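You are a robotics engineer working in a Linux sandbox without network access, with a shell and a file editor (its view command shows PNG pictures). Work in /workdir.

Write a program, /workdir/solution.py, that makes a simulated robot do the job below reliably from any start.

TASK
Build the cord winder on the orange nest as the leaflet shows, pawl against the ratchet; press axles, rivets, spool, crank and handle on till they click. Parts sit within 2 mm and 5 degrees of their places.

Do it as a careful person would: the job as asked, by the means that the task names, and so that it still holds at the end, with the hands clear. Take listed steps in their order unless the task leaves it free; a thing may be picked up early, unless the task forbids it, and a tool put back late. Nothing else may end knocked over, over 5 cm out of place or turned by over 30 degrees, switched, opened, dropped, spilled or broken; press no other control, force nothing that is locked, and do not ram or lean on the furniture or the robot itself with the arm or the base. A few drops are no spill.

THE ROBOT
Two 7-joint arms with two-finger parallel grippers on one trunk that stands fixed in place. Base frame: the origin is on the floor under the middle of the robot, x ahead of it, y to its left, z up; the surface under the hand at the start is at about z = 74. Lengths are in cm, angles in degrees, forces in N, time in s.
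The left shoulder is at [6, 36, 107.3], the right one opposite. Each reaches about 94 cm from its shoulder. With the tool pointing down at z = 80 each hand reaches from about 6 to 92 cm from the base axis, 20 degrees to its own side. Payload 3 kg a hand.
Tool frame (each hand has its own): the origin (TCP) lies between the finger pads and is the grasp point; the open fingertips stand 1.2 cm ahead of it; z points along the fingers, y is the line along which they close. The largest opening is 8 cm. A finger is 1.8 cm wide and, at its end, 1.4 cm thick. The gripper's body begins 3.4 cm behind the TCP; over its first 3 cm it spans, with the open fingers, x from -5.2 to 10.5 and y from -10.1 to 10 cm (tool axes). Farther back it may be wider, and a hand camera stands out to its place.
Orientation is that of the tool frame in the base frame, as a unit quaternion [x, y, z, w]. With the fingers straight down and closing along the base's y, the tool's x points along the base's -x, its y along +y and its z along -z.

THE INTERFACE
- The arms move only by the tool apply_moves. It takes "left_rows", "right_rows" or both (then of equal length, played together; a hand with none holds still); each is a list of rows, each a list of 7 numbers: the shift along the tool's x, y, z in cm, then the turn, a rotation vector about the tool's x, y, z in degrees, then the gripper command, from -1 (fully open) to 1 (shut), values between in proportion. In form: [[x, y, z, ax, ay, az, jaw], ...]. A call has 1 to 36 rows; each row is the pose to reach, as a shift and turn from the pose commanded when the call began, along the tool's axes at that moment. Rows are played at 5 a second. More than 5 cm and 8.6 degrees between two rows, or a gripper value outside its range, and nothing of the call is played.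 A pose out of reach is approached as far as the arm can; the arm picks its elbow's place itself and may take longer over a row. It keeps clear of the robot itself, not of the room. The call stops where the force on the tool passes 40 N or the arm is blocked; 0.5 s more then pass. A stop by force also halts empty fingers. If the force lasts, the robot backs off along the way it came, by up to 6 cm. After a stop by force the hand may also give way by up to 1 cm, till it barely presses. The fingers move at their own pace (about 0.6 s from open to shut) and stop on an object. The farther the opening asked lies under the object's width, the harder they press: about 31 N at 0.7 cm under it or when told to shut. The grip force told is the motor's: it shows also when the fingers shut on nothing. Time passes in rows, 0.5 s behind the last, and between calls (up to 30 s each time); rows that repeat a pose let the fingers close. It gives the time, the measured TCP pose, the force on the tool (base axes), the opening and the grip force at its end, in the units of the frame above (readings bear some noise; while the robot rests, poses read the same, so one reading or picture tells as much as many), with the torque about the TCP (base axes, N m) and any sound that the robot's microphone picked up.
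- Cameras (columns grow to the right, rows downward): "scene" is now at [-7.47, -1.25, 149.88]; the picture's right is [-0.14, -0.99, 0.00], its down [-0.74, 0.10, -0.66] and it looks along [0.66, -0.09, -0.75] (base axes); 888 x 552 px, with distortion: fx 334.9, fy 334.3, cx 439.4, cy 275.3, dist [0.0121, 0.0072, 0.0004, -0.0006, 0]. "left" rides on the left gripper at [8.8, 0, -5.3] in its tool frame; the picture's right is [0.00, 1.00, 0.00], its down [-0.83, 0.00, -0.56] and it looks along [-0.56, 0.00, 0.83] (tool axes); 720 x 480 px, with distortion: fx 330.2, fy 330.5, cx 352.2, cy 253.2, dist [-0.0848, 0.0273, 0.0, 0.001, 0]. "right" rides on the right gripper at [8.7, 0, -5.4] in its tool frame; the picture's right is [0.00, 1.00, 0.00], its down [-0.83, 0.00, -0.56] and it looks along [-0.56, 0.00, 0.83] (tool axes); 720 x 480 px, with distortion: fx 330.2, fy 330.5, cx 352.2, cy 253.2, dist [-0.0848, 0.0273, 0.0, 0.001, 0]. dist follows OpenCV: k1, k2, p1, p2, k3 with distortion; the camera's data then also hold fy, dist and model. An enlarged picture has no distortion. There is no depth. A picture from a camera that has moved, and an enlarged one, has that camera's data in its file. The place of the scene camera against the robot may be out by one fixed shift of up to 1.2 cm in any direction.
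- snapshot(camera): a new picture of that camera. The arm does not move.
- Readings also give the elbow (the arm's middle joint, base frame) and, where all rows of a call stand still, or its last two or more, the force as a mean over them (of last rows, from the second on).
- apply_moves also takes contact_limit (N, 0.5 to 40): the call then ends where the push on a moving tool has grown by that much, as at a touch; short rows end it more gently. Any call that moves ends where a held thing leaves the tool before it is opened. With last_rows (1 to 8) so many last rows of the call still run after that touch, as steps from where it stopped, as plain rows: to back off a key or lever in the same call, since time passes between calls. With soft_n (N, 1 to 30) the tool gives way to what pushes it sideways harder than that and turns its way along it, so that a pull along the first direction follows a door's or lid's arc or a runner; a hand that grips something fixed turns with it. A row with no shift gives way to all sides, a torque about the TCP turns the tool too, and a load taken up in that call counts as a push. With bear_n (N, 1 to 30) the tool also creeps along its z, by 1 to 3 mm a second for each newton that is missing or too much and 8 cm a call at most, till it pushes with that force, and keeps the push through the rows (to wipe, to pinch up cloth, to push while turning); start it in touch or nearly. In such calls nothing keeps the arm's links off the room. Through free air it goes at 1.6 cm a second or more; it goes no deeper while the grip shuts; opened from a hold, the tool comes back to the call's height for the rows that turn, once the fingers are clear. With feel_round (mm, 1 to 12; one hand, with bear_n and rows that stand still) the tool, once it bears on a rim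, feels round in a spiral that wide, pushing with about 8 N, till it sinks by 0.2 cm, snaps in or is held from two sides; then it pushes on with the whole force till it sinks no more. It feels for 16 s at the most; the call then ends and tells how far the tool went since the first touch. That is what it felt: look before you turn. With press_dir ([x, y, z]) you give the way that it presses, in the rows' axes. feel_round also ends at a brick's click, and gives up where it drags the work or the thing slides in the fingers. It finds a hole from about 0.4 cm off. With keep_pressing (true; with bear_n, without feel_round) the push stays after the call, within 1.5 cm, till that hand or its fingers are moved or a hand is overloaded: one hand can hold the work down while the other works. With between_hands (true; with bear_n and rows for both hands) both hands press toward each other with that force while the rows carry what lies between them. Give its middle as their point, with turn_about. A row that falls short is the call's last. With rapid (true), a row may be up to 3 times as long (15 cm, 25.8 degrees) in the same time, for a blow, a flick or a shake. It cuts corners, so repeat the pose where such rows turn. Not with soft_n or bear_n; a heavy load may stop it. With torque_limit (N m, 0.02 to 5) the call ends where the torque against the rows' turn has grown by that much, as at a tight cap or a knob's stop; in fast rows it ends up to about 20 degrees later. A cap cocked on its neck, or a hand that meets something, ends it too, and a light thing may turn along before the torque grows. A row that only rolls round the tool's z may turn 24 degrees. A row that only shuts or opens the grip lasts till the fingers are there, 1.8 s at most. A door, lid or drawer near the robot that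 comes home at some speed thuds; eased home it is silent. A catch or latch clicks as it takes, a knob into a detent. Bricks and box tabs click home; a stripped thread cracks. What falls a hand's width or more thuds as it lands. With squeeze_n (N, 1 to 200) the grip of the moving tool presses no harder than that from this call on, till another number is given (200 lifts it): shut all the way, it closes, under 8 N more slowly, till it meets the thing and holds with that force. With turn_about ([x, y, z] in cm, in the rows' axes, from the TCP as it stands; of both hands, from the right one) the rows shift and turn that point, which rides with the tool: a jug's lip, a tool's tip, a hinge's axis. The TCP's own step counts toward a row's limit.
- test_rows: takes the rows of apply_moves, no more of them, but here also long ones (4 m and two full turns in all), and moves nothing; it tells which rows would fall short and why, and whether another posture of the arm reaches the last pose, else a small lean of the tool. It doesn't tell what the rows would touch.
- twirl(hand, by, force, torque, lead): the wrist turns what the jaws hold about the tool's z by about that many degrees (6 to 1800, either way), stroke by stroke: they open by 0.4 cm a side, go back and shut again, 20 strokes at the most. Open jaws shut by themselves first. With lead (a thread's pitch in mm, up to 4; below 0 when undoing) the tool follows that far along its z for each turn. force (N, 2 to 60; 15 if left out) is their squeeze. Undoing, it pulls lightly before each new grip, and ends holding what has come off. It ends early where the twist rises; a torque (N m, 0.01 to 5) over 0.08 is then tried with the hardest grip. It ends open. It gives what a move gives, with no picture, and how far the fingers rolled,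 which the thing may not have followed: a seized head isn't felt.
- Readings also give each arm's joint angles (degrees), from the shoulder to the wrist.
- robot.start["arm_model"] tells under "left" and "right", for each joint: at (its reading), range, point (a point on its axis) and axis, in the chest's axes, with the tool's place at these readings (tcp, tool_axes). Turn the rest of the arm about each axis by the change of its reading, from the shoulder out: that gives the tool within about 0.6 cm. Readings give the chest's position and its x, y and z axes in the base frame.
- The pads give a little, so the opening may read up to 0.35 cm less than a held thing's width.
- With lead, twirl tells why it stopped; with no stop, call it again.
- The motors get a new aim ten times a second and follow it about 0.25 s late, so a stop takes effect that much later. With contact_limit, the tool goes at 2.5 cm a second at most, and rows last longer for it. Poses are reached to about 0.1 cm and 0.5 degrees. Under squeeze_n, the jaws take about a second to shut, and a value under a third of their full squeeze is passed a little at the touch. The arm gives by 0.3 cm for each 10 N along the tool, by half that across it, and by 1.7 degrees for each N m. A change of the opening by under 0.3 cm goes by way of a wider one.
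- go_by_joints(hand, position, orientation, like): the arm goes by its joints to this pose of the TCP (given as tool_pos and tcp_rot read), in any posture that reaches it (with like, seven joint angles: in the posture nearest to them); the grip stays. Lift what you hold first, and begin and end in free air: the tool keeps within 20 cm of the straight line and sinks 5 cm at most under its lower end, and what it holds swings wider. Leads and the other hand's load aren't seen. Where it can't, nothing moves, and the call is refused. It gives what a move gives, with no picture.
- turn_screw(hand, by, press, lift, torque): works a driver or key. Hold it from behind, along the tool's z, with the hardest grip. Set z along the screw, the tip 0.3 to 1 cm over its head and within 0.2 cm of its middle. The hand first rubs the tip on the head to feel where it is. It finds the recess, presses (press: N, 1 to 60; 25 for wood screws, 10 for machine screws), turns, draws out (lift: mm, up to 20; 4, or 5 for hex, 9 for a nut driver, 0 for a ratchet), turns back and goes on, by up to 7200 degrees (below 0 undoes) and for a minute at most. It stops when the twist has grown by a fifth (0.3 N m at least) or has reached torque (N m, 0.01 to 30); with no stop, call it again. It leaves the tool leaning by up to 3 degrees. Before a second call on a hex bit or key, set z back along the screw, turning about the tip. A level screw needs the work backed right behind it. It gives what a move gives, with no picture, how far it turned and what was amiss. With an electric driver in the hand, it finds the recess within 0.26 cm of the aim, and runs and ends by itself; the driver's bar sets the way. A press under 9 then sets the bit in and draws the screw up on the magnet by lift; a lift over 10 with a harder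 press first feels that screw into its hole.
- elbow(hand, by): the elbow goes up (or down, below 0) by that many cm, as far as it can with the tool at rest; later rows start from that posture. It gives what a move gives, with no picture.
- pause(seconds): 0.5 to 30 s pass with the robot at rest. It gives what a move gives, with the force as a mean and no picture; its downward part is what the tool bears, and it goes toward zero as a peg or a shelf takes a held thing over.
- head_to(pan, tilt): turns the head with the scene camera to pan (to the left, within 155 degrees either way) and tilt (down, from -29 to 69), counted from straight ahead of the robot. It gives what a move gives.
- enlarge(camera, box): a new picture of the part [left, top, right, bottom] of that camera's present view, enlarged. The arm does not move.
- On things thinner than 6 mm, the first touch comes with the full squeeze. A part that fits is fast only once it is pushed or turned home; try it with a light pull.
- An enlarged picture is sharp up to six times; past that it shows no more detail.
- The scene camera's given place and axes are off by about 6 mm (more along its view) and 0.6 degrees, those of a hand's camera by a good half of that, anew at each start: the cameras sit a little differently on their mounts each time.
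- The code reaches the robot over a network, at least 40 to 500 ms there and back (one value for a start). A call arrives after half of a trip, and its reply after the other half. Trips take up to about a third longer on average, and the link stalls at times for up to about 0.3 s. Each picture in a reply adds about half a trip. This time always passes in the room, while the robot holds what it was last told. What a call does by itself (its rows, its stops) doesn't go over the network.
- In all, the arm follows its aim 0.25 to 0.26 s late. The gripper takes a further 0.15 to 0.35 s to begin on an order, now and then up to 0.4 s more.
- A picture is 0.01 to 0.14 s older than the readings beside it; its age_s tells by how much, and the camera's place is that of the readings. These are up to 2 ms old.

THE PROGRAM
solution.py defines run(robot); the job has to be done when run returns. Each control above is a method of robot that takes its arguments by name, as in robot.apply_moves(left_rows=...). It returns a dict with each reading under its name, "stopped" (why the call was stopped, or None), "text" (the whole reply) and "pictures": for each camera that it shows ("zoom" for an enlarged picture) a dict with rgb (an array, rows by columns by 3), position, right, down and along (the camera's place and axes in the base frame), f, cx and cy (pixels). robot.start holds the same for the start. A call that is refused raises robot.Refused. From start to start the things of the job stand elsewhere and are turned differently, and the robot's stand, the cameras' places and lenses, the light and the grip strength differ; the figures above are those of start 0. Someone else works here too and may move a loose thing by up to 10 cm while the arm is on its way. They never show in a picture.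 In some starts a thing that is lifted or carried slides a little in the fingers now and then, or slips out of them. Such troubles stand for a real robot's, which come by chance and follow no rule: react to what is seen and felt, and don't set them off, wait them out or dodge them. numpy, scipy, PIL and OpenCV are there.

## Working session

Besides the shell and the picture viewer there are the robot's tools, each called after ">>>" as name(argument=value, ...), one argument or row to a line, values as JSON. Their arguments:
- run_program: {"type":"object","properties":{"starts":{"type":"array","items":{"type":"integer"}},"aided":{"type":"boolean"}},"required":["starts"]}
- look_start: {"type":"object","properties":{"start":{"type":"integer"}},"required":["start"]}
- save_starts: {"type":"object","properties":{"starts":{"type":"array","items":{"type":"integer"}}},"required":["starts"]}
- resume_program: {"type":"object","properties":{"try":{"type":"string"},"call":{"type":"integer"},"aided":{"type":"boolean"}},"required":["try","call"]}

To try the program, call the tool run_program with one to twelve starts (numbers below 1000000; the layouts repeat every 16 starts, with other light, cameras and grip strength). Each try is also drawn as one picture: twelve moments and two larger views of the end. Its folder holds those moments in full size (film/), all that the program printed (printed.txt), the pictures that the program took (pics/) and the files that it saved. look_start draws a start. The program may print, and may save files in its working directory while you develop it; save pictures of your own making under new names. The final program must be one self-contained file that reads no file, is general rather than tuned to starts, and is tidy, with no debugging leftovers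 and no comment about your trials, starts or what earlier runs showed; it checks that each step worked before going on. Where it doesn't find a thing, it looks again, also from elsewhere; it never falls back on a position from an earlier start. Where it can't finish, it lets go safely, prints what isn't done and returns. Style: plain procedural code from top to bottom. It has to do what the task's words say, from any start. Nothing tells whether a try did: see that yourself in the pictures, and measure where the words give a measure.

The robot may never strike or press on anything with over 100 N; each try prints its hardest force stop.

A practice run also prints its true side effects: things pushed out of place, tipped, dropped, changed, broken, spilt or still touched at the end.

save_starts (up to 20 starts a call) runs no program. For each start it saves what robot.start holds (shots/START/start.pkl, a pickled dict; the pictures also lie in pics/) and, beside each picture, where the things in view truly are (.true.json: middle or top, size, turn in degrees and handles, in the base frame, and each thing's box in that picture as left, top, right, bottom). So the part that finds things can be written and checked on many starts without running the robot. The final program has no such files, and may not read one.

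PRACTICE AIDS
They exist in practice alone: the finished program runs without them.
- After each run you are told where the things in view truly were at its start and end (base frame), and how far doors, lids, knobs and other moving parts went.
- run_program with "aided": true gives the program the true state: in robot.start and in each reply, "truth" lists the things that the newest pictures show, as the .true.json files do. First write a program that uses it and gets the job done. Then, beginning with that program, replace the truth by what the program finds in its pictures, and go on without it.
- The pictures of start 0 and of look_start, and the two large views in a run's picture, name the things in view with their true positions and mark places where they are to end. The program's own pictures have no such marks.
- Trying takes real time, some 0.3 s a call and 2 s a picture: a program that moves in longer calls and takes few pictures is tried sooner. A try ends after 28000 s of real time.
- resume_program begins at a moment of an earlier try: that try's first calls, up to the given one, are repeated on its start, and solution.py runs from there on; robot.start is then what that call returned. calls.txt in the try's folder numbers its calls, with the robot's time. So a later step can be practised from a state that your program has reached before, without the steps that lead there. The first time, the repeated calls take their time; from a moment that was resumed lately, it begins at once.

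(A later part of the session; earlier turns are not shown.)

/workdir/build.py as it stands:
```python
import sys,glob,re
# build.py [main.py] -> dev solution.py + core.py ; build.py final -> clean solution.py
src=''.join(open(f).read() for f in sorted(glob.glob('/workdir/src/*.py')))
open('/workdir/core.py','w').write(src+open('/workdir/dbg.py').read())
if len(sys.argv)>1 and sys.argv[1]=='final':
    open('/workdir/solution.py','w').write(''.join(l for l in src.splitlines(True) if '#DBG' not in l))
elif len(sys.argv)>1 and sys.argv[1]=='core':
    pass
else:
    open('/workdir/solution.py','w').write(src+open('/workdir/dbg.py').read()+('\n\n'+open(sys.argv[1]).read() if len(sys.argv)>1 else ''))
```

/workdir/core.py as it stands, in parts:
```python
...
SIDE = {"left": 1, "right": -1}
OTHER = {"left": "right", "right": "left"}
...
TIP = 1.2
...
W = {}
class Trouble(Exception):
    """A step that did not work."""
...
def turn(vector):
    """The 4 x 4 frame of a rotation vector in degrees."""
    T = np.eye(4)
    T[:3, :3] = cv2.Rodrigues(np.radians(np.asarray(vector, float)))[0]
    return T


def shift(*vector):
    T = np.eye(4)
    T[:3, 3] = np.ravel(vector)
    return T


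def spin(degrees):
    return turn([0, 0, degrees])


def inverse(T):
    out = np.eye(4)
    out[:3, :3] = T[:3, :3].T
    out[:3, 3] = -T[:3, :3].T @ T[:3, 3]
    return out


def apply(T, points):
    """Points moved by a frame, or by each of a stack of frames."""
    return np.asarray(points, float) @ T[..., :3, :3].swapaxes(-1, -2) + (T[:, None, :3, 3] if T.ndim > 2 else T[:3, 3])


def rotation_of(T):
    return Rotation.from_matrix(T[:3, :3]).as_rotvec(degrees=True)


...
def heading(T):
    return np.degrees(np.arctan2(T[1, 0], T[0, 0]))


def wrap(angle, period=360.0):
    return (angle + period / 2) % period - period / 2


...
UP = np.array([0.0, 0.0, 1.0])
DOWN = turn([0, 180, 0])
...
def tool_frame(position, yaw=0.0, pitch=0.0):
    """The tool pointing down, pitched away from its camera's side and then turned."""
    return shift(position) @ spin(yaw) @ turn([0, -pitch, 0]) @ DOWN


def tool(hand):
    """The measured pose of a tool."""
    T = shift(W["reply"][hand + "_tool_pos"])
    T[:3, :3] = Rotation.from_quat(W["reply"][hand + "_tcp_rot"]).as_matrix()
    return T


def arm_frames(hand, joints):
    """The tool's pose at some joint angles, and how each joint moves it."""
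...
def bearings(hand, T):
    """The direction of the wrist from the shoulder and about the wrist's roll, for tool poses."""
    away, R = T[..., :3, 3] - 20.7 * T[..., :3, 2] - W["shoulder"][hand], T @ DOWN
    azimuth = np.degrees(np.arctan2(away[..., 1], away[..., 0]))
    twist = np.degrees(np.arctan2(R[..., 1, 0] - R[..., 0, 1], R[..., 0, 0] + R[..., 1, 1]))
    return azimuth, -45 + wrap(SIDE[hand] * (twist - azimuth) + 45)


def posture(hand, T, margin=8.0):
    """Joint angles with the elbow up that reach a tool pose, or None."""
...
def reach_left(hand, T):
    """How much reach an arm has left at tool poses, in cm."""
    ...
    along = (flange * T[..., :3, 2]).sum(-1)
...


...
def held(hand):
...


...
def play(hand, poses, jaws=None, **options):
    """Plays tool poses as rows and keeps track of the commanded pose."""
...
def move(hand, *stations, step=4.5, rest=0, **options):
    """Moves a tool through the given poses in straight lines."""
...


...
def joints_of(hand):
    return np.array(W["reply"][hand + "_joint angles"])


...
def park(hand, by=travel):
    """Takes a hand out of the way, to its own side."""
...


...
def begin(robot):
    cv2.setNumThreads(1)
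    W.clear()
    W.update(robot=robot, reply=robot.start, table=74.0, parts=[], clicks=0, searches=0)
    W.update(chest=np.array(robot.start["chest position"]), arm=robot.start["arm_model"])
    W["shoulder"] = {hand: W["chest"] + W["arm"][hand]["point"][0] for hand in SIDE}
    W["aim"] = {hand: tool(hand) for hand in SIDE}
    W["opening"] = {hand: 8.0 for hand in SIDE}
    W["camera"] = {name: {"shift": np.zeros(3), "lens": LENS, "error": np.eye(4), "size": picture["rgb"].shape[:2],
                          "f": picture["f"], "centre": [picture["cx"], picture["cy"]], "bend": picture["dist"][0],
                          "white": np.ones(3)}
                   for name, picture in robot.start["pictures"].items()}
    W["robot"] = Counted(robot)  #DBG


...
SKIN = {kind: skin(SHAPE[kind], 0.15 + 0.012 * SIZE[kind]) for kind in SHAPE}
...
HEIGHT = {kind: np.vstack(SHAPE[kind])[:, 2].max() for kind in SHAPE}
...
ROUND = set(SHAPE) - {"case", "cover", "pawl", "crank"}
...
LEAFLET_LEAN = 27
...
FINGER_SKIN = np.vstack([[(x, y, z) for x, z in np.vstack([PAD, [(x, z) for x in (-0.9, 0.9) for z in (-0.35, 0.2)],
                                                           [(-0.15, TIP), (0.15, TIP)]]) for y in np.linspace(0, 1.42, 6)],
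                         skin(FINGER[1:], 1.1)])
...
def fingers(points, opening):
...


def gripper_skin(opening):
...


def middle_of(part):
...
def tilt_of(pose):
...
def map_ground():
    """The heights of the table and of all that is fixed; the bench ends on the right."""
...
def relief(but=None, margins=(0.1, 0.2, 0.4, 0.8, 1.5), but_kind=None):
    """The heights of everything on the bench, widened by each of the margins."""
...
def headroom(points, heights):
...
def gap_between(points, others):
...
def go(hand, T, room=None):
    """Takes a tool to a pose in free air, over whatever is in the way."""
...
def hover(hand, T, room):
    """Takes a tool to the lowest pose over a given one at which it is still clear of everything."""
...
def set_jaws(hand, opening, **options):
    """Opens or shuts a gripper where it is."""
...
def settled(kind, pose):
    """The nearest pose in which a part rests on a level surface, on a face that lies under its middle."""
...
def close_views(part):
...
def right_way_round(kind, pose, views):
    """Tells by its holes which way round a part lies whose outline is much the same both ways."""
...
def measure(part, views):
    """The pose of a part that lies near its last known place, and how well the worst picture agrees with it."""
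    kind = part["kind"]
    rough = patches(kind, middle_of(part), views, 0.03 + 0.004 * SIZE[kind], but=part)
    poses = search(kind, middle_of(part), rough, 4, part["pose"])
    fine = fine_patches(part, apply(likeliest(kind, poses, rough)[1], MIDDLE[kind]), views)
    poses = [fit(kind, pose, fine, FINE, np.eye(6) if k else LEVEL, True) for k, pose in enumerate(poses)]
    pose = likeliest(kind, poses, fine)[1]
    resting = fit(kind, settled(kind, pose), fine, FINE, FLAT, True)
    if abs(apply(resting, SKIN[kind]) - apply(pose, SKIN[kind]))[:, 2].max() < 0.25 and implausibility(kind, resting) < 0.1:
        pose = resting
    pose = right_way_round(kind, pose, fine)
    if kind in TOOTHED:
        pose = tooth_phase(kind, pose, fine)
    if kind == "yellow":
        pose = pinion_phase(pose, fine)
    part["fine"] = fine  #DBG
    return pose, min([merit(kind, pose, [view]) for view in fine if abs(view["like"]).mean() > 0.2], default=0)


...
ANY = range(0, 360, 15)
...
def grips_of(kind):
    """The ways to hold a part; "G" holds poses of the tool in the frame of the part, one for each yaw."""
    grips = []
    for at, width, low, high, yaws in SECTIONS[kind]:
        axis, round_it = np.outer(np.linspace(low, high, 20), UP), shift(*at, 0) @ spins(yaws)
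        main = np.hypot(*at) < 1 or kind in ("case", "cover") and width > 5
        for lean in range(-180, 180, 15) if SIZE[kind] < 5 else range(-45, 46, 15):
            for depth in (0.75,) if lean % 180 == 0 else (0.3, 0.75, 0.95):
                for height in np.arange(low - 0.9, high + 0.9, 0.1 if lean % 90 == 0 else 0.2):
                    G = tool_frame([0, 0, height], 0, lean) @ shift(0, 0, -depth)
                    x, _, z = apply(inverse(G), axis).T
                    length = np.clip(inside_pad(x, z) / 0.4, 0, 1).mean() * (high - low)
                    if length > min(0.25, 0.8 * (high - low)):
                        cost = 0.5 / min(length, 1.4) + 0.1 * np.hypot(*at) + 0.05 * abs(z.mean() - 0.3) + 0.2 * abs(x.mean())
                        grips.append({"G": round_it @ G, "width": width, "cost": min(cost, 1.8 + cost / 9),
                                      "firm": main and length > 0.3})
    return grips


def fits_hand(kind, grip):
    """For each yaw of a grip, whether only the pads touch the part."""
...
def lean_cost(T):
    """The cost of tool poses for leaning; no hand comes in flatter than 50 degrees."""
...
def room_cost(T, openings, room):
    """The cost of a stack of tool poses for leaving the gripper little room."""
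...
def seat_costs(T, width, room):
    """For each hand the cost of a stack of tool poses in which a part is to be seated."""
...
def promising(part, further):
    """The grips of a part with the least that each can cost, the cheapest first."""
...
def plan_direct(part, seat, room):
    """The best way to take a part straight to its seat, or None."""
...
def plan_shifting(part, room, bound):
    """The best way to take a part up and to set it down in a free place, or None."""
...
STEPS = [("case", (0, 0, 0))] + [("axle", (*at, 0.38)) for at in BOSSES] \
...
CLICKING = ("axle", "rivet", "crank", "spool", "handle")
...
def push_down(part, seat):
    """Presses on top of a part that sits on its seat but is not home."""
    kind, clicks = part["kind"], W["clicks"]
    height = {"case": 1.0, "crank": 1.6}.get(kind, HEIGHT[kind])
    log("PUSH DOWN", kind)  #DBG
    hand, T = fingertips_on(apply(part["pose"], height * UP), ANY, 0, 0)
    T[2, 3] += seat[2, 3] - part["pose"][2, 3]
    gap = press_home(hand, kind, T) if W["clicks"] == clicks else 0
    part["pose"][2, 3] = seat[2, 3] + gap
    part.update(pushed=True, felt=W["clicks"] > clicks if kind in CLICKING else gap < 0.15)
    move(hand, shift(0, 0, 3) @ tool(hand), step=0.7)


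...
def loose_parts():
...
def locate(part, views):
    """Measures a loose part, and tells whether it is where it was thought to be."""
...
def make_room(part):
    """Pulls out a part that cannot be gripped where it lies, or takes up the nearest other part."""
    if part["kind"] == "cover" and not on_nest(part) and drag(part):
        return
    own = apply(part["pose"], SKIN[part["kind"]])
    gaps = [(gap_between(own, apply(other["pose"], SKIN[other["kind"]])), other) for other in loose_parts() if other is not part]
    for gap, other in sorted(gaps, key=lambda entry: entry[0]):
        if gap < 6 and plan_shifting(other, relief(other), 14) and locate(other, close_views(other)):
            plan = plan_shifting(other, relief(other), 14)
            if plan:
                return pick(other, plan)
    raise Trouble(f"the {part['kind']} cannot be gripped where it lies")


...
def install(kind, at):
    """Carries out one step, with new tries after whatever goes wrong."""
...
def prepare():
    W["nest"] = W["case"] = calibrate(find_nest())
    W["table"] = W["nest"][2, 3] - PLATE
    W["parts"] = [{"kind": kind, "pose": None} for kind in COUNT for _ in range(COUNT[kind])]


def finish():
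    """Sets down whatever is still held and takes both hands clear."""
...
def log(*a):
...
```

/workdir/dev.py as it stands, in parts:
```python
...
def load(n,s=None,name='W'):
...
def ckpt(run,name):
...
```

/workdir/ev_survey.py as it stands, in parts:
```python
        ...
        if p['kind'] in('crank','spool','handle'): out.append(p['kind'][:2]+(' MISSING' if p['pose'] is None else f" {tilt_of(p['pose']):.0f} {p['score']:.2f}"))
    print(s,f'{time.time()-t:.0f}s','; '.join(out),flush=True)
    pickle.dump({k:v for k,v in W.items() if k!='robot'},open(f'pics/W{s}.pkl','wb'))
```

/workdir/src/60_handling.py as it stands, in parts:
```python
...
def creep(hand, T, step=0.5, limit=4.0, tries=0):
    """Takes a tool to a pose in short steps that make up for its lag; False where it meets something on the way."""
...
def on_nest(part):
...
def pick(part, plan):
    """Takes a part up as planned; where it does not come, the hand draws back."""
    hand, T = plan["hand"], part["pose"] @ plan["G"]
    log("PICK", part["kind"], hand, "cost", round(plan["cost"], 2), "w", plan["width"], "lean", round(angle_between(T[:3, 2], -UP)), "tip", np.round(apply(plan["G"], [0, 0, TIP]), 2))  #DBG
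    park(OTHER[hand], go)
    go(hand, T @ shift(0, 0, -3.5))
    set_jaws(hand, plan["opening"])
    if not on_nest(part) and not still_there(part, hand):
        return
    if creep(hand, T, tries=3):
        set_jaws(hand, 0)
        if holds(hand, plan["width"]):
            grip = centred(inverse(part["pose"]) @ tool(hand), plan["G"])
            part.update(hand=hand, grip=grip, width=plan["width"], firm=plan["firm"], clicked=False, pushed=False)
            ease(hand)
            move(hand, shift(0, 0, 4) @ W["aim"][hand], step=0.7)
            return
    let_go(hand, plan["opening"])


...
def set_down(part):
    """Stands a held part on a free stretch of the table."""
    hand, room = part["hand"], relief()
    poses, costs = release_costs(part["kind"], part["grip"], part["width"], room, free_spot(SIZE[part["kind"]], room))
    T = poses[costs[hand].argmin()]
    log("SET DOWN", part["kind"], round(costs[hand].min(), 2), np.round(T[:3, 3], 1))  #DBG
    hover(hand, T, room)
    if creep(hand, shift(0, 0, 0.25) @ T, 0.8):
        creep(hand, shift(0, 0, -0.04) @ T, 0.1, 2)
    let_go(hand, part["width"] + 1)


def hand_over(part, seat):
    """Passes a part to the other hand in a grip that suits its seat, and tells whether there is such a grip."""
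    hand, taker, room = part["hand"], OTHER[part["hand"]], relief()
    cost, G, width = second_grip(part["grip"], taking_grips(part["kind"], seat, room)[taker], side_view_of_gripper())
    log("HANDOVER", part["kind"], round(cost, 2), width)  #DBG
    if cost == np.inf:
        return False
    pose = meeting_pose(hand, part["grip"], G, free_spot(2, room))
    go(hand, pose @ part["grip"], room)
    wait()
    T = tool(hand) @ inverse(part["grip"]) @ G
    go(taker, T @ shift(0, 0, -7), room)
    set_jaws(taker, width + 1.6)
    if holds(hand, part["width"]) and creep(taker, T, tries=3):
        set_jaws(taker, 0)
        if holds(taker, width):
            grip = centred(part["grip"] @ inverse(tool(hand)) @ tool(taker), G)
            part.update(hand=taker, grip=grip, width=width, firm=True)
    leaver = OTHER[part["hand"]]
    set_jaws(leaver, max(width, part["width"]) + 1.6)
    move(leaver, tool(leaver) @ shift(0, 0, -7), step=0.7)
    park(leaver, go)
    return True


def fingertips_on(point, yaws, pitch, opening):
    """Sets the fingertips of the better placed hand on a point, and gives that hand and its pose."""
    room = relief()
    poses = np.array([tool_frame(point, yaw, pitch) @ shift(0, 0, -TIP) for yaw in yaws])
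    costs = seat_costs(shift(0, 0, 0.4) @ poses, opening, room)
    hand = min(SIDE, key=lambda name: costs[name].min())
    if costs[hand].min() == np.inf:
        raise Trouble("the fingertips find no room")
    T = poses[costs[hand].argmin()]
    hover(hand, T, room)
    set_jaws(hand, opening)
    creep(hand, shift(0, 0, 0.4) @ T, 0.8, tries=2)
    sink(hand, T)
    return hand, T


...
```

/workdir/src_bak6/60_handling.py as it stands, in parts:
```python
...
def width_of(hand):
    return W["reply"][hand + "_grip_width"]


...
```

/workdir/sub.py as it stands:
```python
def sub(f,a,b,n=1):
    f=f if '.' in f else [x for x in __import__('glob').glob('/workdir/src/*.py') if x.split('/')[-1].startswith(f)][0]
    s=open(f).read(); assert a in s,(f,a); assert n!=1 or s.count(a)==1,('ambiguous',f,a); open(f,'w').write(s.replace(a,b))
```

```bash
cd /workdir && cat > t.py <<'E'
from dev import *
ckpt('025_start8','crash')
part=[p for p in W['parts'] if p['kind']=='axle' and 'seat' not in p and tilt_of(p['pose'])>60][0]
print(part['pose'], W['table'], apply(part['pose'],SKIN['axle'])[:,2].min())
seat=W['case']@shift(STEPS[3][1]); room=relief(part)
n=0
for least,grip in promising(part,lambda g:0)[:400]:
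    T=part['pose']@grip['G']
    ok=(lean_cost(T)<9)&(abs(T[:,2,1])<0.3)
    if ok.any():
        k=np.flatnonzero(ok)[abs(T[ok,2,1]).argmin()]
        low=apply(T[k],np.vstack(fingers(FINGER_SKIN,2)))[:,2].min()-W['table']
        print(round(grip['cost'],2),grip['width'],np.round(apply(grip['G'][k],[0,0,TIP]),2),np.round(grip['G'][k][:3,2],2),'ytilt',round(T[k,2,1],2),'low',round(low,2),fits_hand('axle',grip)[0], room_cost(T[k:k+1],(0.6,2),room)); n+=1
    if n>25: break
E
timeout 300 python3 t.py
```

```text
[[ 0.936  0.217  0.277 42.987]
 [ 0.293 -0.047 -0.955  2.771]
 [-0.194  0.975 -0.107 74.663]
 [ 0.     0.     0.     1.   ]] 74.02451798450886 74.02451798450886
0.38 0.6 [ 0.23 -0.87  2.1 ] [ 0.26 -0.97 -0.  ] ytilt -0.07 low -0.69 True [inf]
0.38 0.6 [ 0.23 -0.87  2.1 ] [ 0.26 -0.97  0.  ] ytilt 0.07 low -0.69 True [inf]
0.39 0.6 [ 0.23 -0.87  2.  ] [ 0.26 -0.97 -0.  ] ytilt -0.07 low -0.68 True [inf]
0.39 0.6 [ 0.23 -0.87  2.  ] [ 0.26 -0.97  0.  ] ytilt 0.07 low -0.68 True [inf]
0.4 0.6 [ 0.23 -0.87  2.2 ] [ 0.26 -0.97 -0.  ] ytilt -0.07 low -0.7 True [inf]
0.4 0.6 [ 0.23 -0.87  2.2 ] [ 0.26 -0.97  0.  ] ytilt 0.07 low -0.7 True [inf]
0.38 0.6 [ 0.23 -0.84  2.23] [ 0.25 -0.93  0.26] ytilt -0.07 low -0.69 False [inf]
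0.38 0.6 [ 0.22 -0.84  2.23] [ 0.25 -0.93  0.26] ytilt 0.07 low -0.69 False [inf]
0.4 0.6 [ 0.12 -0.43  2.1 ] [ 0.26 -0.97 -0.  ] ytilt -0.07 low -0.24 True [inf]
0.4 0.6 [ 0.12 -0.43  2.1 ] [ 0.26 -0.97  0.  ] ytilt 0.07 low -0.24 True [inf]
0.41 0.6 [ 0.23 -0.87  1.9 ] [ 0.26 -0.97 -0.  ] ytilt -0.07 low -0.66 True [inf]
0.41 0.6 [ 0.23 -0.87  1.9 ] [ 0.26 -0.97  0.  ] ytilt 0.07 low -0.66 True [inf]
0.41 0.6 [ 0.12 -0.43  2.  ] [ 0.26 -0.97  0.  ] ytilt 0.07 low -0.23 True [inf]
0.41 0.6 [ 0.12 -0.43  2.  ] [ 0.26 -0.97 -0.  ] ytilt -0.07 low -0.23 True [inf]
0.39 0.6 [ 0.23 -0.84  2.43] [ 0.25 -0.93  0.26] ytilt -0.07 low -0.71 True [inf]
0.39 0.6 [ 0.22 -0.84  2.43] [ 0.25 -0.93  0.26] ytilt 0.07 low -0.71 True [inf]
0.42 0.6 [ 0.23 -0.87  2.3 ] [ 0.26 -0.97 -0.  ] ytilt -0.07 low -0.71 True [inf]
0.42 0.6 [ 0.23 -0.87  2.3 ] [ 0.26 -0.97  0.  ] ytilt 0.07 low -0.71 True [inf]
0.42 0.6 [ 0.12 -0.43  2.2 ] [ 0.26 -0.97 -0.  ] ytilt -0.07 low -0.25 True [inf]
0.42 0.6 [ 0.12 -0.43  2.2 ] [ 0.26 -0.97  0.  ] ytilt 0.07 low -0.25 True [inf]
0.43 0.6 [ 0.23 -0.87  1.8 ] [ 0.26 -0.97 -0.  ] ytilt -0.07 low -0.65 False [inf]
0.43 0.6 [ 0.23 -0.87  1.8 ] [ 0.26 -0.97  0.  ] ytilt 0.07 low -0.65 False [inf]
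0.43 0.6 [ 0.12 -0.43  1.9 ] [ 0.26 -0.97 -0.  ] ytilt -0.07 low -0.22 True [inf]
0.43 0.6 [ 0.12 -0.43  1.9 ] [ 0.26 -0.97  0.  ] ytilt 0.07 low -0.22 True [inf]
0.44 0.6 [ 0.23 -0.87  2.4 ] [ 0.26 -0.97 -0.  ] ytilt -0.07 low -0.72 True [inf]
0.44 0.6 [ 0.23 -0.87  2.4 ] [ 0.26 -0.97  0.  ] ytilt 0.07 low -0.72 True [inf]
```

```bash
cd /workdir && cat > t.py <<'E'
from dev import *
for s in range(16):
    W.clear(); W.update(pickle.load(open(f'pics/W{s}.pkl','rb'))); map_ground()
    c=[p for p in W['parts'] if p['kind']=='cover'][0]
    far=1 if c['pose'][0,1]>0 else -1
    pts=apply(c['pose'],[[x,2.9*far,0] for x in (-7,0,7)])
    loc=apply(inverse(W['board']@turn([LEAFLET_LEAN,0,0])),pts)
    room=relief(c); plan=plan_direct(c,W['nest']@shift(0,0,1),room); p2=plan or plan_shifting(c,room,14)
    own=apply(c['pose'],SKIN['cover'])
    near=[(p['kind'],np.round(middle_of(p)[:2]).tolist()) for p in W['parts'] if p['kind'] in('rivet','spool','crank','handle') and np.linalg.norm(middle_of(p)-middle_of(c))<13]
    print(s,np.round(middle_of(c)[:2],1),round(heading(c['pose'])),'nest',np.round(W['nest'][:2,3]),'gap',np.round(-loc[:,1],1),'along',np.round(loc[:,0]),bool(plan),bool(p2),near)
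E
timeout 500 python3 t.py; ls runs/025_start2/pics | tail -130 | head -5; grep -n "" runs/025_start2/log.txt | sed -n '/LOCATE cover/,/LOCATE cover/p' | head -60 | cut -c1-220 | tail -32
```

```text
0 [ 75.3 -14.8] 114 nest [59. -3.] gap [2.6 5.5 8.3] along [16. 10.  4.] True True []
1 [77.8 -8.2] 90 nest [59.  1.] gap [3.  2.9 2.8] along [21. 14.  7.] False False []
2 [ 82.8 -11.1] -92 nest [64.  2.] gap [2.  2.  2.1] along [ 1.  8. 15.] False False []
3 [ 73.1 -17.9] -81 nest [59. -3.] gap [7.9 7.2 6.4] along [ 5. 12. 19.] True True []
4 [ 85.9 -17.6] -87 nest [69. -8.] gap [4.9 4.6 4.3] along [ 2.  9. 16.] False False []
5 [ 78.6 -26.5] 88 nest [64.  2.] gap [7.  6.8 6.5] along [35. 28. 21.] True True []
6 [ 81.3 -20.2] -82 nest [64. -9.] gap [4.6 3.6 2.6] along [ 4. 11. 18.] False False []
7 [ 74.4 -22.1] -99 nest [59. -9.] gap [3.7 4.7 5.6] along [ 3. 10. 17.] True True [('handle', [63.0, -23.0])]
8 [ 80.9 -13.4] -97 nest [64. -3.] gap [3.8 4.7 5.6] along [ 3. 10. 17.] True True []
9 [ 80.2 -16.2] -88 nest [64. -8.] gap [4.4 4.  3.5] along [-4.  3. 10.] False False []
10 [ 79.8 -12.5] 81 nest [64.  2.] gap [5.2 4.1 2.9] along [25. 18. 11.] False True [('spool', [69.0, -18.0])]
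11 [ 84.9 -18.9] -101 nest [69. -8.] gap [3.5 4.8 6. ] along [ 8. 15. 22.] True True [('rivet', [73.0, -20.0])]
12 [76.4 -6.5] -72 nest [59.  1.] gap [6.3 4.2 2.1] along [ 0.  7. 14.] True True []
13 [ 87.6 -14. ] -86 nest [69. -4.] gap [2.9 2.3 1.7] along [14. 21. 28.] False False [('rivet', [81.0, -8.0])]
14 [ 76.  -13.1] -100 nest [59.  2.] gap [2.3 3.5 4.7] along [16. 23. 30.] False False [('spool', [67.0, -5.0])]
15 [76.  -8.5] -90 nest [59.  1.] gap [3.2 3.4 3.7] along [-5.  2.  9.] False False [('spool', [68.0, -1.0])]
612_zoom.json
612_zoom.png
615_zoom.json
615_zoom.png
618_zoom.json
1224:[1854  1882 v225] play right 1 {'contact_limit': 4.0} [82.49, -11.14, 78.87] miss [-0.02 -0.04 -0.02] F [-0.8, 0.2, -0.8] w 6.97  
1225:[1854  1883 v225] play right 1 {'contact_limit': 4.0} [82.5, -11.14, 78.27] miss [ 0.01 -0.07  0.03] F [-0.5, 0.0, -0.5] w 6.97  
1226:[1855  1884 v225] play right 1 {'contact_limit': 4.0} [82.5, -11.14, 78.28] miss [ 0.01 -0.09  0.06] F [-0.4, 0.0, -0.7] w 6.97  
1227:[1856  1885 v225] play right 1 {'contact_limit': 4.0} [82.5, -11.14, 78.28] miss [ 0.02 -0.11  0.07] F [0.6, -0.8, -0.3] w 6.97  
1228:[1856  1886 v225]    sink 0.44 [ 0.02 -0.05] [ 0.6 -0.8 -0.3] 
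1229:[1857  1886 v225] play right 3 {} [82.53, -11.13, 78.04] miss [ 0.05 -0.1   0.03] F [-0.2, -0.6, 0.4] w 6.97  
1230:[1857  1887 v225]    sink 0.20 [ 0.05 -0.04] [0.58 0.11 0.2 ] 
1231:[1859  1887 v225] play right 3 {} [82.53, -11.13, 78.03] miss [ 0.05 -0.1   0.22] F [-1.3, -0.3, 2.5] w 6.97  
1232:[1859  1888 v225]    sink 0.19 [ 0.05 -0.04] [-1.71  0.02  3.51] 
1233:[1861  1888 v225] play right 3 {} [82.53, -11.13, 78.03] miss [ 0.08 -0.1   0.42] F [-0.4, -1.3, 5.7] w 6.97  
1234:[1861  1889 v225]    sink 0.19 [ 0.05 -0.04] [ 0.45 -0.46  5.54] 
1235:[1865  1889 v225] play right 12 {'bear_n': 5, 'press_dir': [0.20791169081775945, -0.0, 0.9781476007338057]} [78.96, -10.92, 77.81] miss [0.01 0.04 0.2 ] F [0.1, 0.7, 3.5] w 6.97  
1236:[1867  1892 v225] play right 4 {} [78.93, -10.92, 77.78] miss [-0.03 -0.01 -0.15] F [0.1, -0.5, -0.5] w 6.97  
1237:[1868  1894 v225] play right 5 {} [78.97, -10.94, 80.87] miss [ 0.04 -0.02  0.09] F [-0.4, 0.3, 0.1] w 6.97  
1238:[1872  1896 v225] travel right [79.26, -8.09, 91.67] miss [ 0.02 -0.03  0.03] [ 21  55   0  55   0  69 110] w 6.97  
1239:[1873  1899 v225] play right 2 {} [79.25, -8.07, 91.66] miss [ 0.01 -0.01  0.02] F [0.4, 0.2, -0.4] w 7.96  
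1240:[1877  1902 v226] travel right [69.36, -13.7, 86.66] miss [-0.02 -0.07  0.04] [ 19  31   0 110  -2  23   6] w 7.96  
1241:[1881  1906 v227] travel right [82.47, -23.21, 88.42] miss [-0.04 -0.02  0.04] [   3   57    5   56    9   68 -102] w 7.96  
1242:[1883  1911 v228] merits cover [(0, 0.29)]
1243:[1884  1911 v228] merits cover [(0, 0.25)]
1244:[1884  1911 v228] ends cover [np.float64(0.009), np.float64(0.008)]
1245:[1884  1911 v228] LOCATE cover 0.15 [ 79.29 -11.01  74.02] 0 TRUTH d [-3.31  0.09  0.07] tilt 0.0/0 yaw -123.8/-92.0
1292:[2001  2030 v250] LOCATE cover 0.73 [ 82.61 -11.12  73.97] 0 TRUTH d [ 0.01 -0.02  0.02] tilt 0.0/0 yaw -91.8/-92.0
1293:[2033  2030 v250] travel right [82.36, -11.11, 80.31] miss [-0.    0.    0.07] [19 62 -1 64 -4 42 23] w 7.96  
1294:[2034  2050 v250] play right 2 {} [82.36, -11.14, 80.3] miss [-0.   -0.03  0.06] F [-0.5, -0.2, 0.6] w 6.95  
1295:[2035  2052 v250] play right 1 {'contact_limit': 4.0} [82.37, -11.14, 79.61] miss [ 0.01 -0.01 -0.  ] F [0.8, 0.0, -1.2] w 6.95  
1296:[2036  2053 v250] play right 1 {'contact_limit': 4.0} [82.41, -11.16, 78.97] miss [ 0.05 -0.04  0.04] F [-0.4, 0.3, -0.3] w 6.95  
1297:[2037  2054 v250] play right 1 {'contact_limit': 4.0} [82.29, -11.15, 78.23] miss [-0.05 -0.06  0.01] F [-0.2, 0.9, -0.4] w 6.95  
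1298:[2038  2054 v250] play right 1 {'contact_limit': 4.0} [82.3, -11.15, 78.26] miss [-0.07 -0.08  0.03] F [0.3, -0.3, 0.1] w 6.95  
1299:[2039  2055 v250] play right 1 {'contact_limit': 4.0} [82.37, -11.06, 78.17] miss [-0.02 -0.   -0.05] F [0.1, 0.9, -0.4] w 6.95  
1300:[2039  2056 v250]    sink 0.33 [0.01 0.05] [ 0.1  0.9 -0.4] 
1301:[2042  2056 v250] play right 3 {} [82.35, -11.06, 78.06] miss [-0.04 -0.    0.04] F [0.0, -0.1, 1.3] w 6.95  
```

```bash
cd /workdir && python3 - <<'E'
from sub import sub
import re
sub('37','''    pose = right_way_round(kind, pose, fine)
''','''    pose = right_way_round(kind, pose, fine)
    if kind in ROUND and tilt_of(pose) % 180 > 1:
        pose = pose @ spin(np.degrees(np.arctan2(pose[2, 1], pose[2, 0])))
''')
sub('50','''main = np.hypot(*at) < 1 or kind in ("case", "cover") and width > 5''','''main = np.hypot(*at) < (4 if width > 5 else 1)''')
s=open('src/60_handling.py').read()
i=s.index('def fingertips_on')
s=s[:i]+'''def best_hand(poses, width, room):
    """The hand and the pose, of some tool poses, that leave the most room."""
    costs = seat_costs(poses, width, room)
    hand = min(SIDE, key=lambda name: costs[name].min())
    if costs[hand].min() == np.inf:
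        raise Trouble("the fingertips find no room")
    return hand, poses[costs[hand].argmin()]


def swung_cover(pose, end, length):
    """The pose of the cover after one of its ends has been pulled so far toward the robot."""
    pivot = pose @ shift(-4 * end, 0, 0)
    return pivot @ spin(-np.sign(pose[0, 1]) * end * np.degrees(length / 9.5)) @ inverse(pivot) @ pose


def drag(part):
    """Pulls an end of the cover away from the leaflet with the fingertips, and tells whether there is room for that."""
    pose, room, lengths = part["pose"], relief(part), {}
    near_side = SKIN["cover"][SKIN["cover"][:, 1] * pose[0, 1] < 0]
    for end in (-1, 1):
        lengths[end] = 0
        while lengths[end] < 4.5 and headroom(apply(swung_cover(pose, end, lengths[end] + 0.5), near_side), room[0.4]) > -0.3:
            lengths[end] += 0.5
    end = max(lengths, key=lambda end: lengths[end] - 0.3 * end * pose[:3, 0] @ W["board"][:3, 1])
    if lengths[end] < 2:
        return False
    away, room = -np.sign(pose[0, 1]) * pose[:3, 1], relief()
    edge = apply(pose, [5.5 * end, 0, HEIGHT["cover"]]) - 2.9 * away
    hand, T = best_hand(np.array([tool_frame(edge - away * behind, wrap(heading(pose) + 90, 180), pitch) @ shift(0, 0, depth - TIP)
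                                  for pitch in (14, 20, 26) for behind in (1.25, 1.5) for depth in (1.2, 0.8)]), 0, room)
    log("DRAG", end, lengths, hand, np.round(T[:3, 3], 1))  #DBG
    park(OTHER[hand], go)
    go(hand, T @ shift(0, 0, -4), room)
    set_jaws(hand, 0)
    if creep(hand, T, tries=2):
        move(hand, shift(away * (lengths[end] + 0.3)) @ T, step=0.3, contact_limit=5)
        part["pose"] = swung_cover(pose, end, max((tool(hand) - T)[:3, 3] @ away - 0.3, 0))
    move(hand, shift(-0.3 * away) @ tool(hand) @ shift(0, 0, -4), step=0.7)
    return True
'''
open('src/60_handling.py','w').write(s)
sub('70','''    hand, T = fingertips_on(apply(part["pose"], height * UP), ANY, 0, 0)
    T[2, 3] += seat[2, 3] - part["pose"][2, 3]
''','''    room, top = relief(), apply(part["pose"], height * UP)
    hand, T = best_hand(np.array([tool_frame(top + (TIP + 0.4) * UP, yaw) for yaw in ANY]), 0, room)
    hover(hand, T, room)
    set_jaws(hand, 0)
    creep(hand, T, 0.8, tries=2)
    T[2, 3] = seat[2, 3] + height + TIP
    sink(hand, T)
''')
sub('70','''    gaps = [(gap_between(own, apply(other["pose"], SKIN[other["kind"]])), other) for other in loose_parts() if other is not part]
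    for gap, other in sorted(gaps, key=lambda entry: entry[0]):
        if gap < 6 and plan_shifting(other, relief(other), 14) and locate(other, close_views(other)):
            plan = plan_shifting(other, relief(other), 14)
''','''    gaps = [(gap_between(own, apply(other["pose"], SKIN[other["kind"]])), other) for other in loose_parts() if other is not part]
    for gap, other in sorted(gaps, key=lambda entry: entry[0] + 2 * entry[1]["lifts"]):
        if gap + 2 * other["lifts"] < 6 and plan_shifting(other, relief(other), 14) and locate(other, close_views(other)):
            plan = plan_shifting(other, relief(other), 14)
''')
sub('70','''{"kind": kind, "pose": None}''','''{"kind": kind, "pose": None, "lifts": 0}''')
sub('60','''            part.update(hand=hand, grip=grip, width=plan["width"], firm=plan["firm"], clicked=False, pushed=False)
''','''            part.update(hand=hand, grip=grip, width=plan["width"], firm=plan["firm"], clicked=False, pushed=False)
            part["lifts"] += 1
''')
E
cat > mock.py <<'E'
"""Kinematic mock: runs the whole state machine on a layout without physics or pictures."""
from dev import *
import sys,copy,traceback
C=core
class Mock:
    class Refused(Exception): pass
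    def __init__(s,start):
        s.start=start; s.T={}; s.j={}; s.w={h:8. for h in SIDE}; s.n=0; s.heard=''; s.truth=None; s.obj={h:0 for h in SIDE}
        for h in SIDE:
            s.T[h]=tool_frame([44,38*SIDE[h],104]); s.j[h]=posture(h,s.T[h])
    def reply(s):
        s.n+=1; r={'stopped':None,'clock':s.n,'heard':s.heard}; s.heard=''
        for h in SIDE:
            r.update({h+'_tool_pos':s.T[h][:3,3].copy(),h+'_tcp_rot':Rotation.from_matrix(s.T[h][:3,:3]).as_quat(),h+'_force':[0,0,0],h+'_grip_width':s.w[h],h+'_joint angles':s.j[h]})
        return r
    def check(s,h,T,what):
        room=s.room; pts=apply(T,gripper_skin(s.w[h]))
        hr=headroom(pts,room); g=gap_between(pts[::2],apply(s.T[OTHER[h]],gripper_skin(s.w[OTHER[h]]))[::2])
        if hr<-0.05 and not s.__dict__.get('touch'): say('!! HIT',what,h,np.round(T[:3,3],1),round(hr,2))
        if g<0.15: say('!! HANDS',what,h,round(g,2))
    def apply_moves(s,left_rows=None,right_rows=None,**o):
        h='left' if left_rows else 'right'; rows=left_rows or right_rows; T0=s.T[h]; prev=np.zeros(6)
        s.room=relief(s.__dict__.get('target'),[0.0])[0.0]
        for r in rows:
            if np.linalg.norm(np.array(r[:3])-prev[:3])>5 or np.linalg.norm(rotation_of(inverse(turn(prev[3:]))@turn(r[3:6])))>8.6: raise s.Refused('row too long')
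            prev=np.array(r[:6]); T=T0@shift(r[:3])@turn(r[3:6]); s.w[h]=max((1-r[6])*4,s.obj[h] if r[6]>0.99 else 0); s.check(h,T,'row')
        j=posture(h,T,0)
        if j is None: say('!! ROW OUT OF REACH',h,np.round(T[:3,3],1))
        else: s.j[h]=j
        s.T[h]=T; return s.reply()
    def go_by_joints(s,hand,position,orientation,like):
        T=shift(position); T[:3,:3]=Rotation.from_quat(orientation).as_matrix(); s.room=relief(None,[0.0])[0.0]
        for q in np.linspace(s.j[hand],like,8)[1:]: s.check(hand,arm_frames(hand,q)[0],'travel')
        s.T[hand]=T; s.j[hand]=np.array(like); return s.reply()
    def pause(s,seconds): return s.reply()
OUT=[]
def say(*a):
    t=' '.join(map(str,a))
    if not OUT or OUT[-1][:14]!=t[:14] or t[0]!='!': OUT.append(t)
def lg(*a):
    if a[0] in('PICK',): say(a[1]+':'+a[2][0]+'%.1f'%a[4]+('/%d'%a[8] if a[8] else ''))
    elif a[0] in('SET DOWN',): say('down%.1f'%a[2])
    elif a[0] in('HANDOVER','DRAG','TROUBLE','PUSH DOWN','REFUSED'): say(*a)
C.log=lg; C.log_hand=C.record=C.keep=lambda *a:None; C.versus_truth=lambda *a:''
C.shoot=lambda cam,*a:{'hands':[(tool(cam),0)],'camera':cam}
C.mark_change=lambda *a:None
C.still_there=lambda *a:True
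def measure(part,views):
    p=part['pose']; k=part['kind']
    if 'dropped' in part:
        del part['dropped']
        if not on_nest(part): p=settled(k,p)
    if k in ROUND:
        p=p@spin(np.random.rand()*360)
        if tilt_of(p)%180>1: p=p@spin(np.degrees(np.arctan2(p[2,1],p[2,0])))
    return p,1
C.measure=measure
C.pose_in_hand=lambda part,views:(views[0]['hands'][0][0]@inverse(part['grip']),1)
C.sits=lambda part,seat,views:part.get('felt',False)
def accept(part,pose,views): part['seat']=inverse(W['case'])@pose; part['pose']=pose; W['before']=[]
C.accept=accept
def sink(hand,T):
    play(hand,[T]); p=held(hand)
    if not p or p['kind'] in CLICKING: W['clicks']+=1
    return 0
C.sink=sink
_pick,_let,_sg,_drag=C.pick,C.let_go,C.second_grip,C.drag
def pick(part,plan):
    W['robot'].obj[plan['hand']]=plan['width']; W['robot'].target=part; _pick(part,plan); W['robot'].target=None
def let_go(hand,o):
    p=held(hand); W['robot'].target=p; W['robot'].obj[hand]=0
    if p: p['dropped']=1
    _let(hand,o); W['robot'].target=None
def second_grip(G,*a):
    r=_sg(G,*a)
    for h in SIDE:
        if held(h): W['robot'].obj[OTHER[h]]=r[2]
    return r
def drag(part):
    W['robot'].obj={h:0 for h in SIDE}; W['robot'].target=part; r=_drag(part); W['robot'].target=None; return r
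C.pick,C.let_go,C.second_grip,C.drag=pick,let_go,second_grip,drag
def nobench(): W['searches']+=1
C.search_bench=nobench
def setup(s):
    W.clear(); W.update(pickle.load(open(f'pics/W{s}.pkl','rb'))); map_ground()
    for p in W['parts']: p['lifts']=0
    for p in W['parts']:
        if p['kind']=='spacer' and s in(13,15) and np.linalg.norm(middle_of(p)[:2]-({13:[73,28.5],15:[53.6,10.4]}[s]))<1:
            p['pose']=settled('spacer',p['pose']@turn([90,0,0]))
        if p['kind']=='case' and s==6: p['pose']=p['pose']@spin(180)
    R=W['robot']=Mock(None); W.update(reply=R.reply(),clicks=0,searches=0,case=W['nest'],opening={h:8. for h in SIDE}); W['aim']={h:tool(h) for h in SIDE}
    return R
if __name__=='__main__':
  for s in map(int,sys.argv[1:]):
    R=setup(s); t=time.time(); del OUT[:]
    try:
        for st in STEPS: install(*st); say('|')
        finish()
    except Exception as e: say('FAILED',repr(e))
    print(s,f'{time.time()-t:.0f}s',R.n,' '.join(OUT),flush=True)
E
python3 build.py core; (timeout 560 python3 mock.py 8 3 > /tmp/a.txt 2>&1 &); timeout 560 python3 mock.py 2 5 > /tmp/b.txt 2>&1; sleep 20; cat /tmp/a.txt /tmp/b.txt | cut -c1-2500
```

```text
8 117s 932 blue:r0.4 down0.0 case:l1.3 down0.0 case:r1.1 | axle:l0.5 | axle:r8.3/24 HANDOVER axle inf 0.6 down6.9 axle:r0.5 | axle:r2.2/37 | axle:l1.1/15 | blue:r0.9 | yellow:r0.9 | pawl:l2.2 | green:r1.6/15 | spacer:r2.3 | spacer:l2.4 | cover:r1.7/15 down0.2 cover:r0.4 | rivet:l2.0 | rivet:r1.5 | rivet:l2.3 | rivet:l1.7 | crank:r1.4 | spool:r0.6 | handle:r0.8 |
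3 22s 204 green:r1.1 down0.0 spacer:r2.1 down0.2 case:l1.2 down0.0 case:r1.1 | axle:l0.5 TROUBLE Trouble('a pose is out of reach')  TROUBLE Trouble('a pose is out of reach')  TROUBLE Trouble('a pose is out of reach')  TROUBLE Trouble('a pose is out of reach')  TROUBLE Trouble('a pose is out of reach')  TROUBLE Trouble('a pose is out of reach')  TROUBLE Trouble('a pose is out of reach')  FAILED Trouble('a pose is out of reach')
2 176s 562 spool:r7.6/4 down7.2 case:l1.3 down0.0 case:l1.1 | axle:l0.5 | axle:l0.5 | axle:l0.5 | axle:l0.6 | blue:r1.0 | yellow:r0.9 | pawl:l2.1/15 | green:l1.2 | spacer:l2.1 | spacer:r2.1 | TROUBLE Trouble('the fingertips find no room')  TROUBLE Trouble('the fingertips find no room')  TROUBLE Trouble('the fingertips find no room')  TROUBLE Trouble('the fingertips find no room')  TROUBLE Trouble('the fingertips find no room')  TROUBLE Trouble('the fingertips find no room')  TROUBLE Trouble('the fingertips find no room')  FAILED Trouble('the fingertips find no room')
5 126s 968 spacer:l1.6 down0.2 crank:r1.9/15 down0.2 case:l1.2 down0.0 case:r1.1 | axle:l8.3/8 HANDOVER axle inf 0.6 down7.2 axle:l0.5 | axle:l0.5 | axle:l3.5/6 HANDOVER axle 0.96 0.6 | axle:l0.6 | blue:l0.9 | yellow:r0.9 | pawl:l2.1/15 | green:l1.2 | spacer:l2.1 | spacer:r2.1 | cover:r1.0 | rivet:l2.3 | rivet:l2.3/15 | rivet:l1.5 | rivet:l3.6/8 HANDOVER rivet 2.24 1.28 | crank:r1.2 | spool:r0.5 | handle:l0.6 |
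```

```bash
cd /workdir && python3 - <<'E'
from sub import sub
s=open('src/60_handling.py').read()
i=s.index('def best_hand')
s=s[:i]+'''def swung_cover(pose, end, length):
    """The pose of the cover after one of its ends has been pulled so far toward the robot."""
    pivot = pose @ shift(-4 * end, 0, 0)
    return pivot @ spin(-np.sign(pose[0, 1]) * end * np.degrees(length / 9.5)) @ inverse(pivot) @ pose


def plan_dragging(part):
    """The best way to hook the fingertips behind an end of the cover and to pull it away from the leaflet, or None."""
    pose, room, without, best = part["pose"], relief(), relief(part), {"cost": np.inf}
    away = -np.sign(pose[0, 1]) * pose[:3, 1]
    near_side = SKIN["cover"][SKIN["cover"][:, 1] * pose[0, 1] < 0]
    for end in (-1, 1):
        edge = apply(pose, [5.5 * end, 0, HEIGHT["cover"]]) - 2.9 * away
        T = np.array([tool_frame(edge - away * behind, wrap(heading(pose) + 90, 180) + 180 * (pitch < 0), pitch)
                      @ shift(0, 0, depth - TIP) for pitch in (10, 14, 17, 20, 23, 26, -30, -38, -44)
                      for behind in (1.2, 1.45) for depth in (1.1, 0.8, 0.6)])
        costs = seat_costs(T, 0, room)
        for length in np.arange(0.5, 4.6, 0.5):
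            if headroom(apply(swung_cover(pose, end, length), near_side), without[0.4]) < -0.3:
                break
            blocked = room_cost(shift(away * (length + 0.3)) @ T, (0,), without) == np.inf
            for hand in SIDE:
                costs[hand][blocked] = np.inf
                cost = costs[hand].min() - 2 * length + 0.5 * end * pose[:3, 0] @ W["board"][:3, 1]
                if length >= 2 and cost < best["cost"]:
                    best = dict(cost=cost, hand=hand, T=T[costs[hand].argmin()], end=end, length=length, away=away)
    return best if "hand" in best else None


def drag(part, plan):
    """Pulls the cover as planned."""
    hand, T, away = plan["hand"], plan["T"], plan["away"]
    log("DRAG", plan["end"], plan["length"], hand, np.round(T[:3, 3], 1), np.round(T[:3, 2], 2))  #DBG
    park(OTHER[hand], go)
    go(hand, T @ shift(0, 0, -4))
    set_jaws(hand, 0)
    if creep(hand, T, tries=2):
        move(hand, shift(away * (plan["length"] + 0.3)) @ T, step=0.3, contact_limit=5)
        part["pose"] = swung_cover(part["pose"], plan["end"], max((tool(hand) - T)[:3, 3] @ away - 0.3, 0))
    move(hand, shift(-0.3 * away) @ tool(hand) @ shift(0, 0, -4), step=0.7)
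'''
open('src/60_handling.py','w').write(s)
sub('70','''    if part["kind"] == "cover" and not on_nest(part) and drag(part):
        return
''','''    plan = part["kind"] == "cover" and not on_nest(part) and plan_dragging(part)
    if plan:
        return drag(part, plan)
''')
sub('70','''    hand, T = best_hand(np.array([tool_frame(top + (TIP + 0.4) * UP, yaw) for yaw in ANY]), 0, room)
    hover''','''    poses = np.array([tool_frame(top + (TIP + 0.4) * UP, yaw) for yaw in ANY])
    costs = seat_costs(poses, 0, room)
    hand = min(SIDE, key=lambda name: costs[name].min())
    part["pushed"], T = True, poses[costs[hand].argmin()]
    if costs[hand].min() == np.inf:
        return
    hover''')
sub('70','''    part.update(pushed=True, felt=W["clicks"] > clicks if kind in CLICKING else gap < 0.15)''','''    part["felt"] = W["clicks"] > clicks if kind in CLICKING else gap < 0.15''')
sub('mock.py','''def drag(part):
    W['robot'].obj={h:0 for h in SIDE}; W['robot'].target=part; r=_drag(part)''','''def drag(part,plan):
    W['robot'].obj={h:0 for h in SIDE}; W['robot'].target=part; r=_drag(part,plan)''')
E
python3 build.py core; cat > t.py <<'E'
import mock
from mock import *
for s in (1,2,4,6,9,10,13,14,15):
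    setup(s); W['parts']=[p for p in W['parts'] if p['kind'] in('cover','rivet','spool','crank','handle') and (p['kind']=='cover' or not on_nest(p))]
    c=[p for p in W['parts'] if p['kind']=='cover'][0]
    out=[]
    for k in range(3):
        room=relief(c); p=plan_direct(c,W['nest']@shift(0,0,1),room) or plan_shifting(c,room,14)
        if p: out.append(('grip',round(p['cost'],1),p['G'][:3,3].round(1))); break
        p=plan_dragging(c)
        if not p: out.append('NONE'); break
        out.append((p['end'],float(p['length']),p['hand'],p['T'][:3,2].round(2),round(p['T'][2,3]-W['table'],2))); c['pose']=swung_cover(c['pose'],p['end'],p['length'])
    print(s,out)
setup(3)
def tr(hand,T,_t=core.travel):
    if posture(hand,T,3) is None: print('unreach',hand,T,reach_left(hand,T),bearings(hand,T),posture(hand,T,-100)); raise SystemExit
    _t(hand,T)
core.travel=tr
for st in STEPS[:2]: install(*st)
E
timeout 500 python3 t.py
```

```text
1 [(1, 4.5, 'right', array([ 0.34,  0.  , -0.94]), np.float64(3.08)), ('grip', np.float64(1.0), array([ 3. , -0. ,  1.6]))]
2 [(1, 3.5, 'right', array([ 0.39, -0.01, -0.92]), np.float64(3.25)), ('grip', np.float64(1.4), array([ 6. , -0. ,  2.8]))]
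4 [(-1, 4.5, 'right', array([ 0.5 ,  0.02, -0.87]), np.float64(3.22)), ('grip', np.float64(1.6), array([-3.2,  0. ,  2.2]))]
6 [(-1, 4.5, 'right', array([ 0.24,  0.03, -0.97]), np.float64(3.09)), ('grip', np.float64(0.7), array([ 0. , -0. ,  2.6]))]
9 [(-1, 4.5, 'right', array([ 0.29,  0.01, -0.96]), np.float64(3.08)), ('grip', np.float64(0.6), array([ 0. , -0. ,  1.9]))]
10 [('grip', np.float64(2.5), array([-6.2,  0. ,  3.4]))]
13 ['NONE']
14 ['NONE']
15 [(1, 2.0, 'right', array([ 0.17, -0.  , -0.98]), np.float64(3.29)), ('grip', np.float64(2.5), array([ 3.2, -0. ,  3.4]))]
unreach right [[ -0.     -1.      0.     34.7  ]
 [ -0.899   0.      0.438 -20.546]
 [ -0.438   0.     -0.899  91.518]
 [  0.      0.      0.      1.   ]] 51.15945029385148 (np.float64(12.570557493584918), np.float64(-77.42944250641509)) [  25.223  -23.547   -1.342  171.447   49.983   30.779 -109.443]
```

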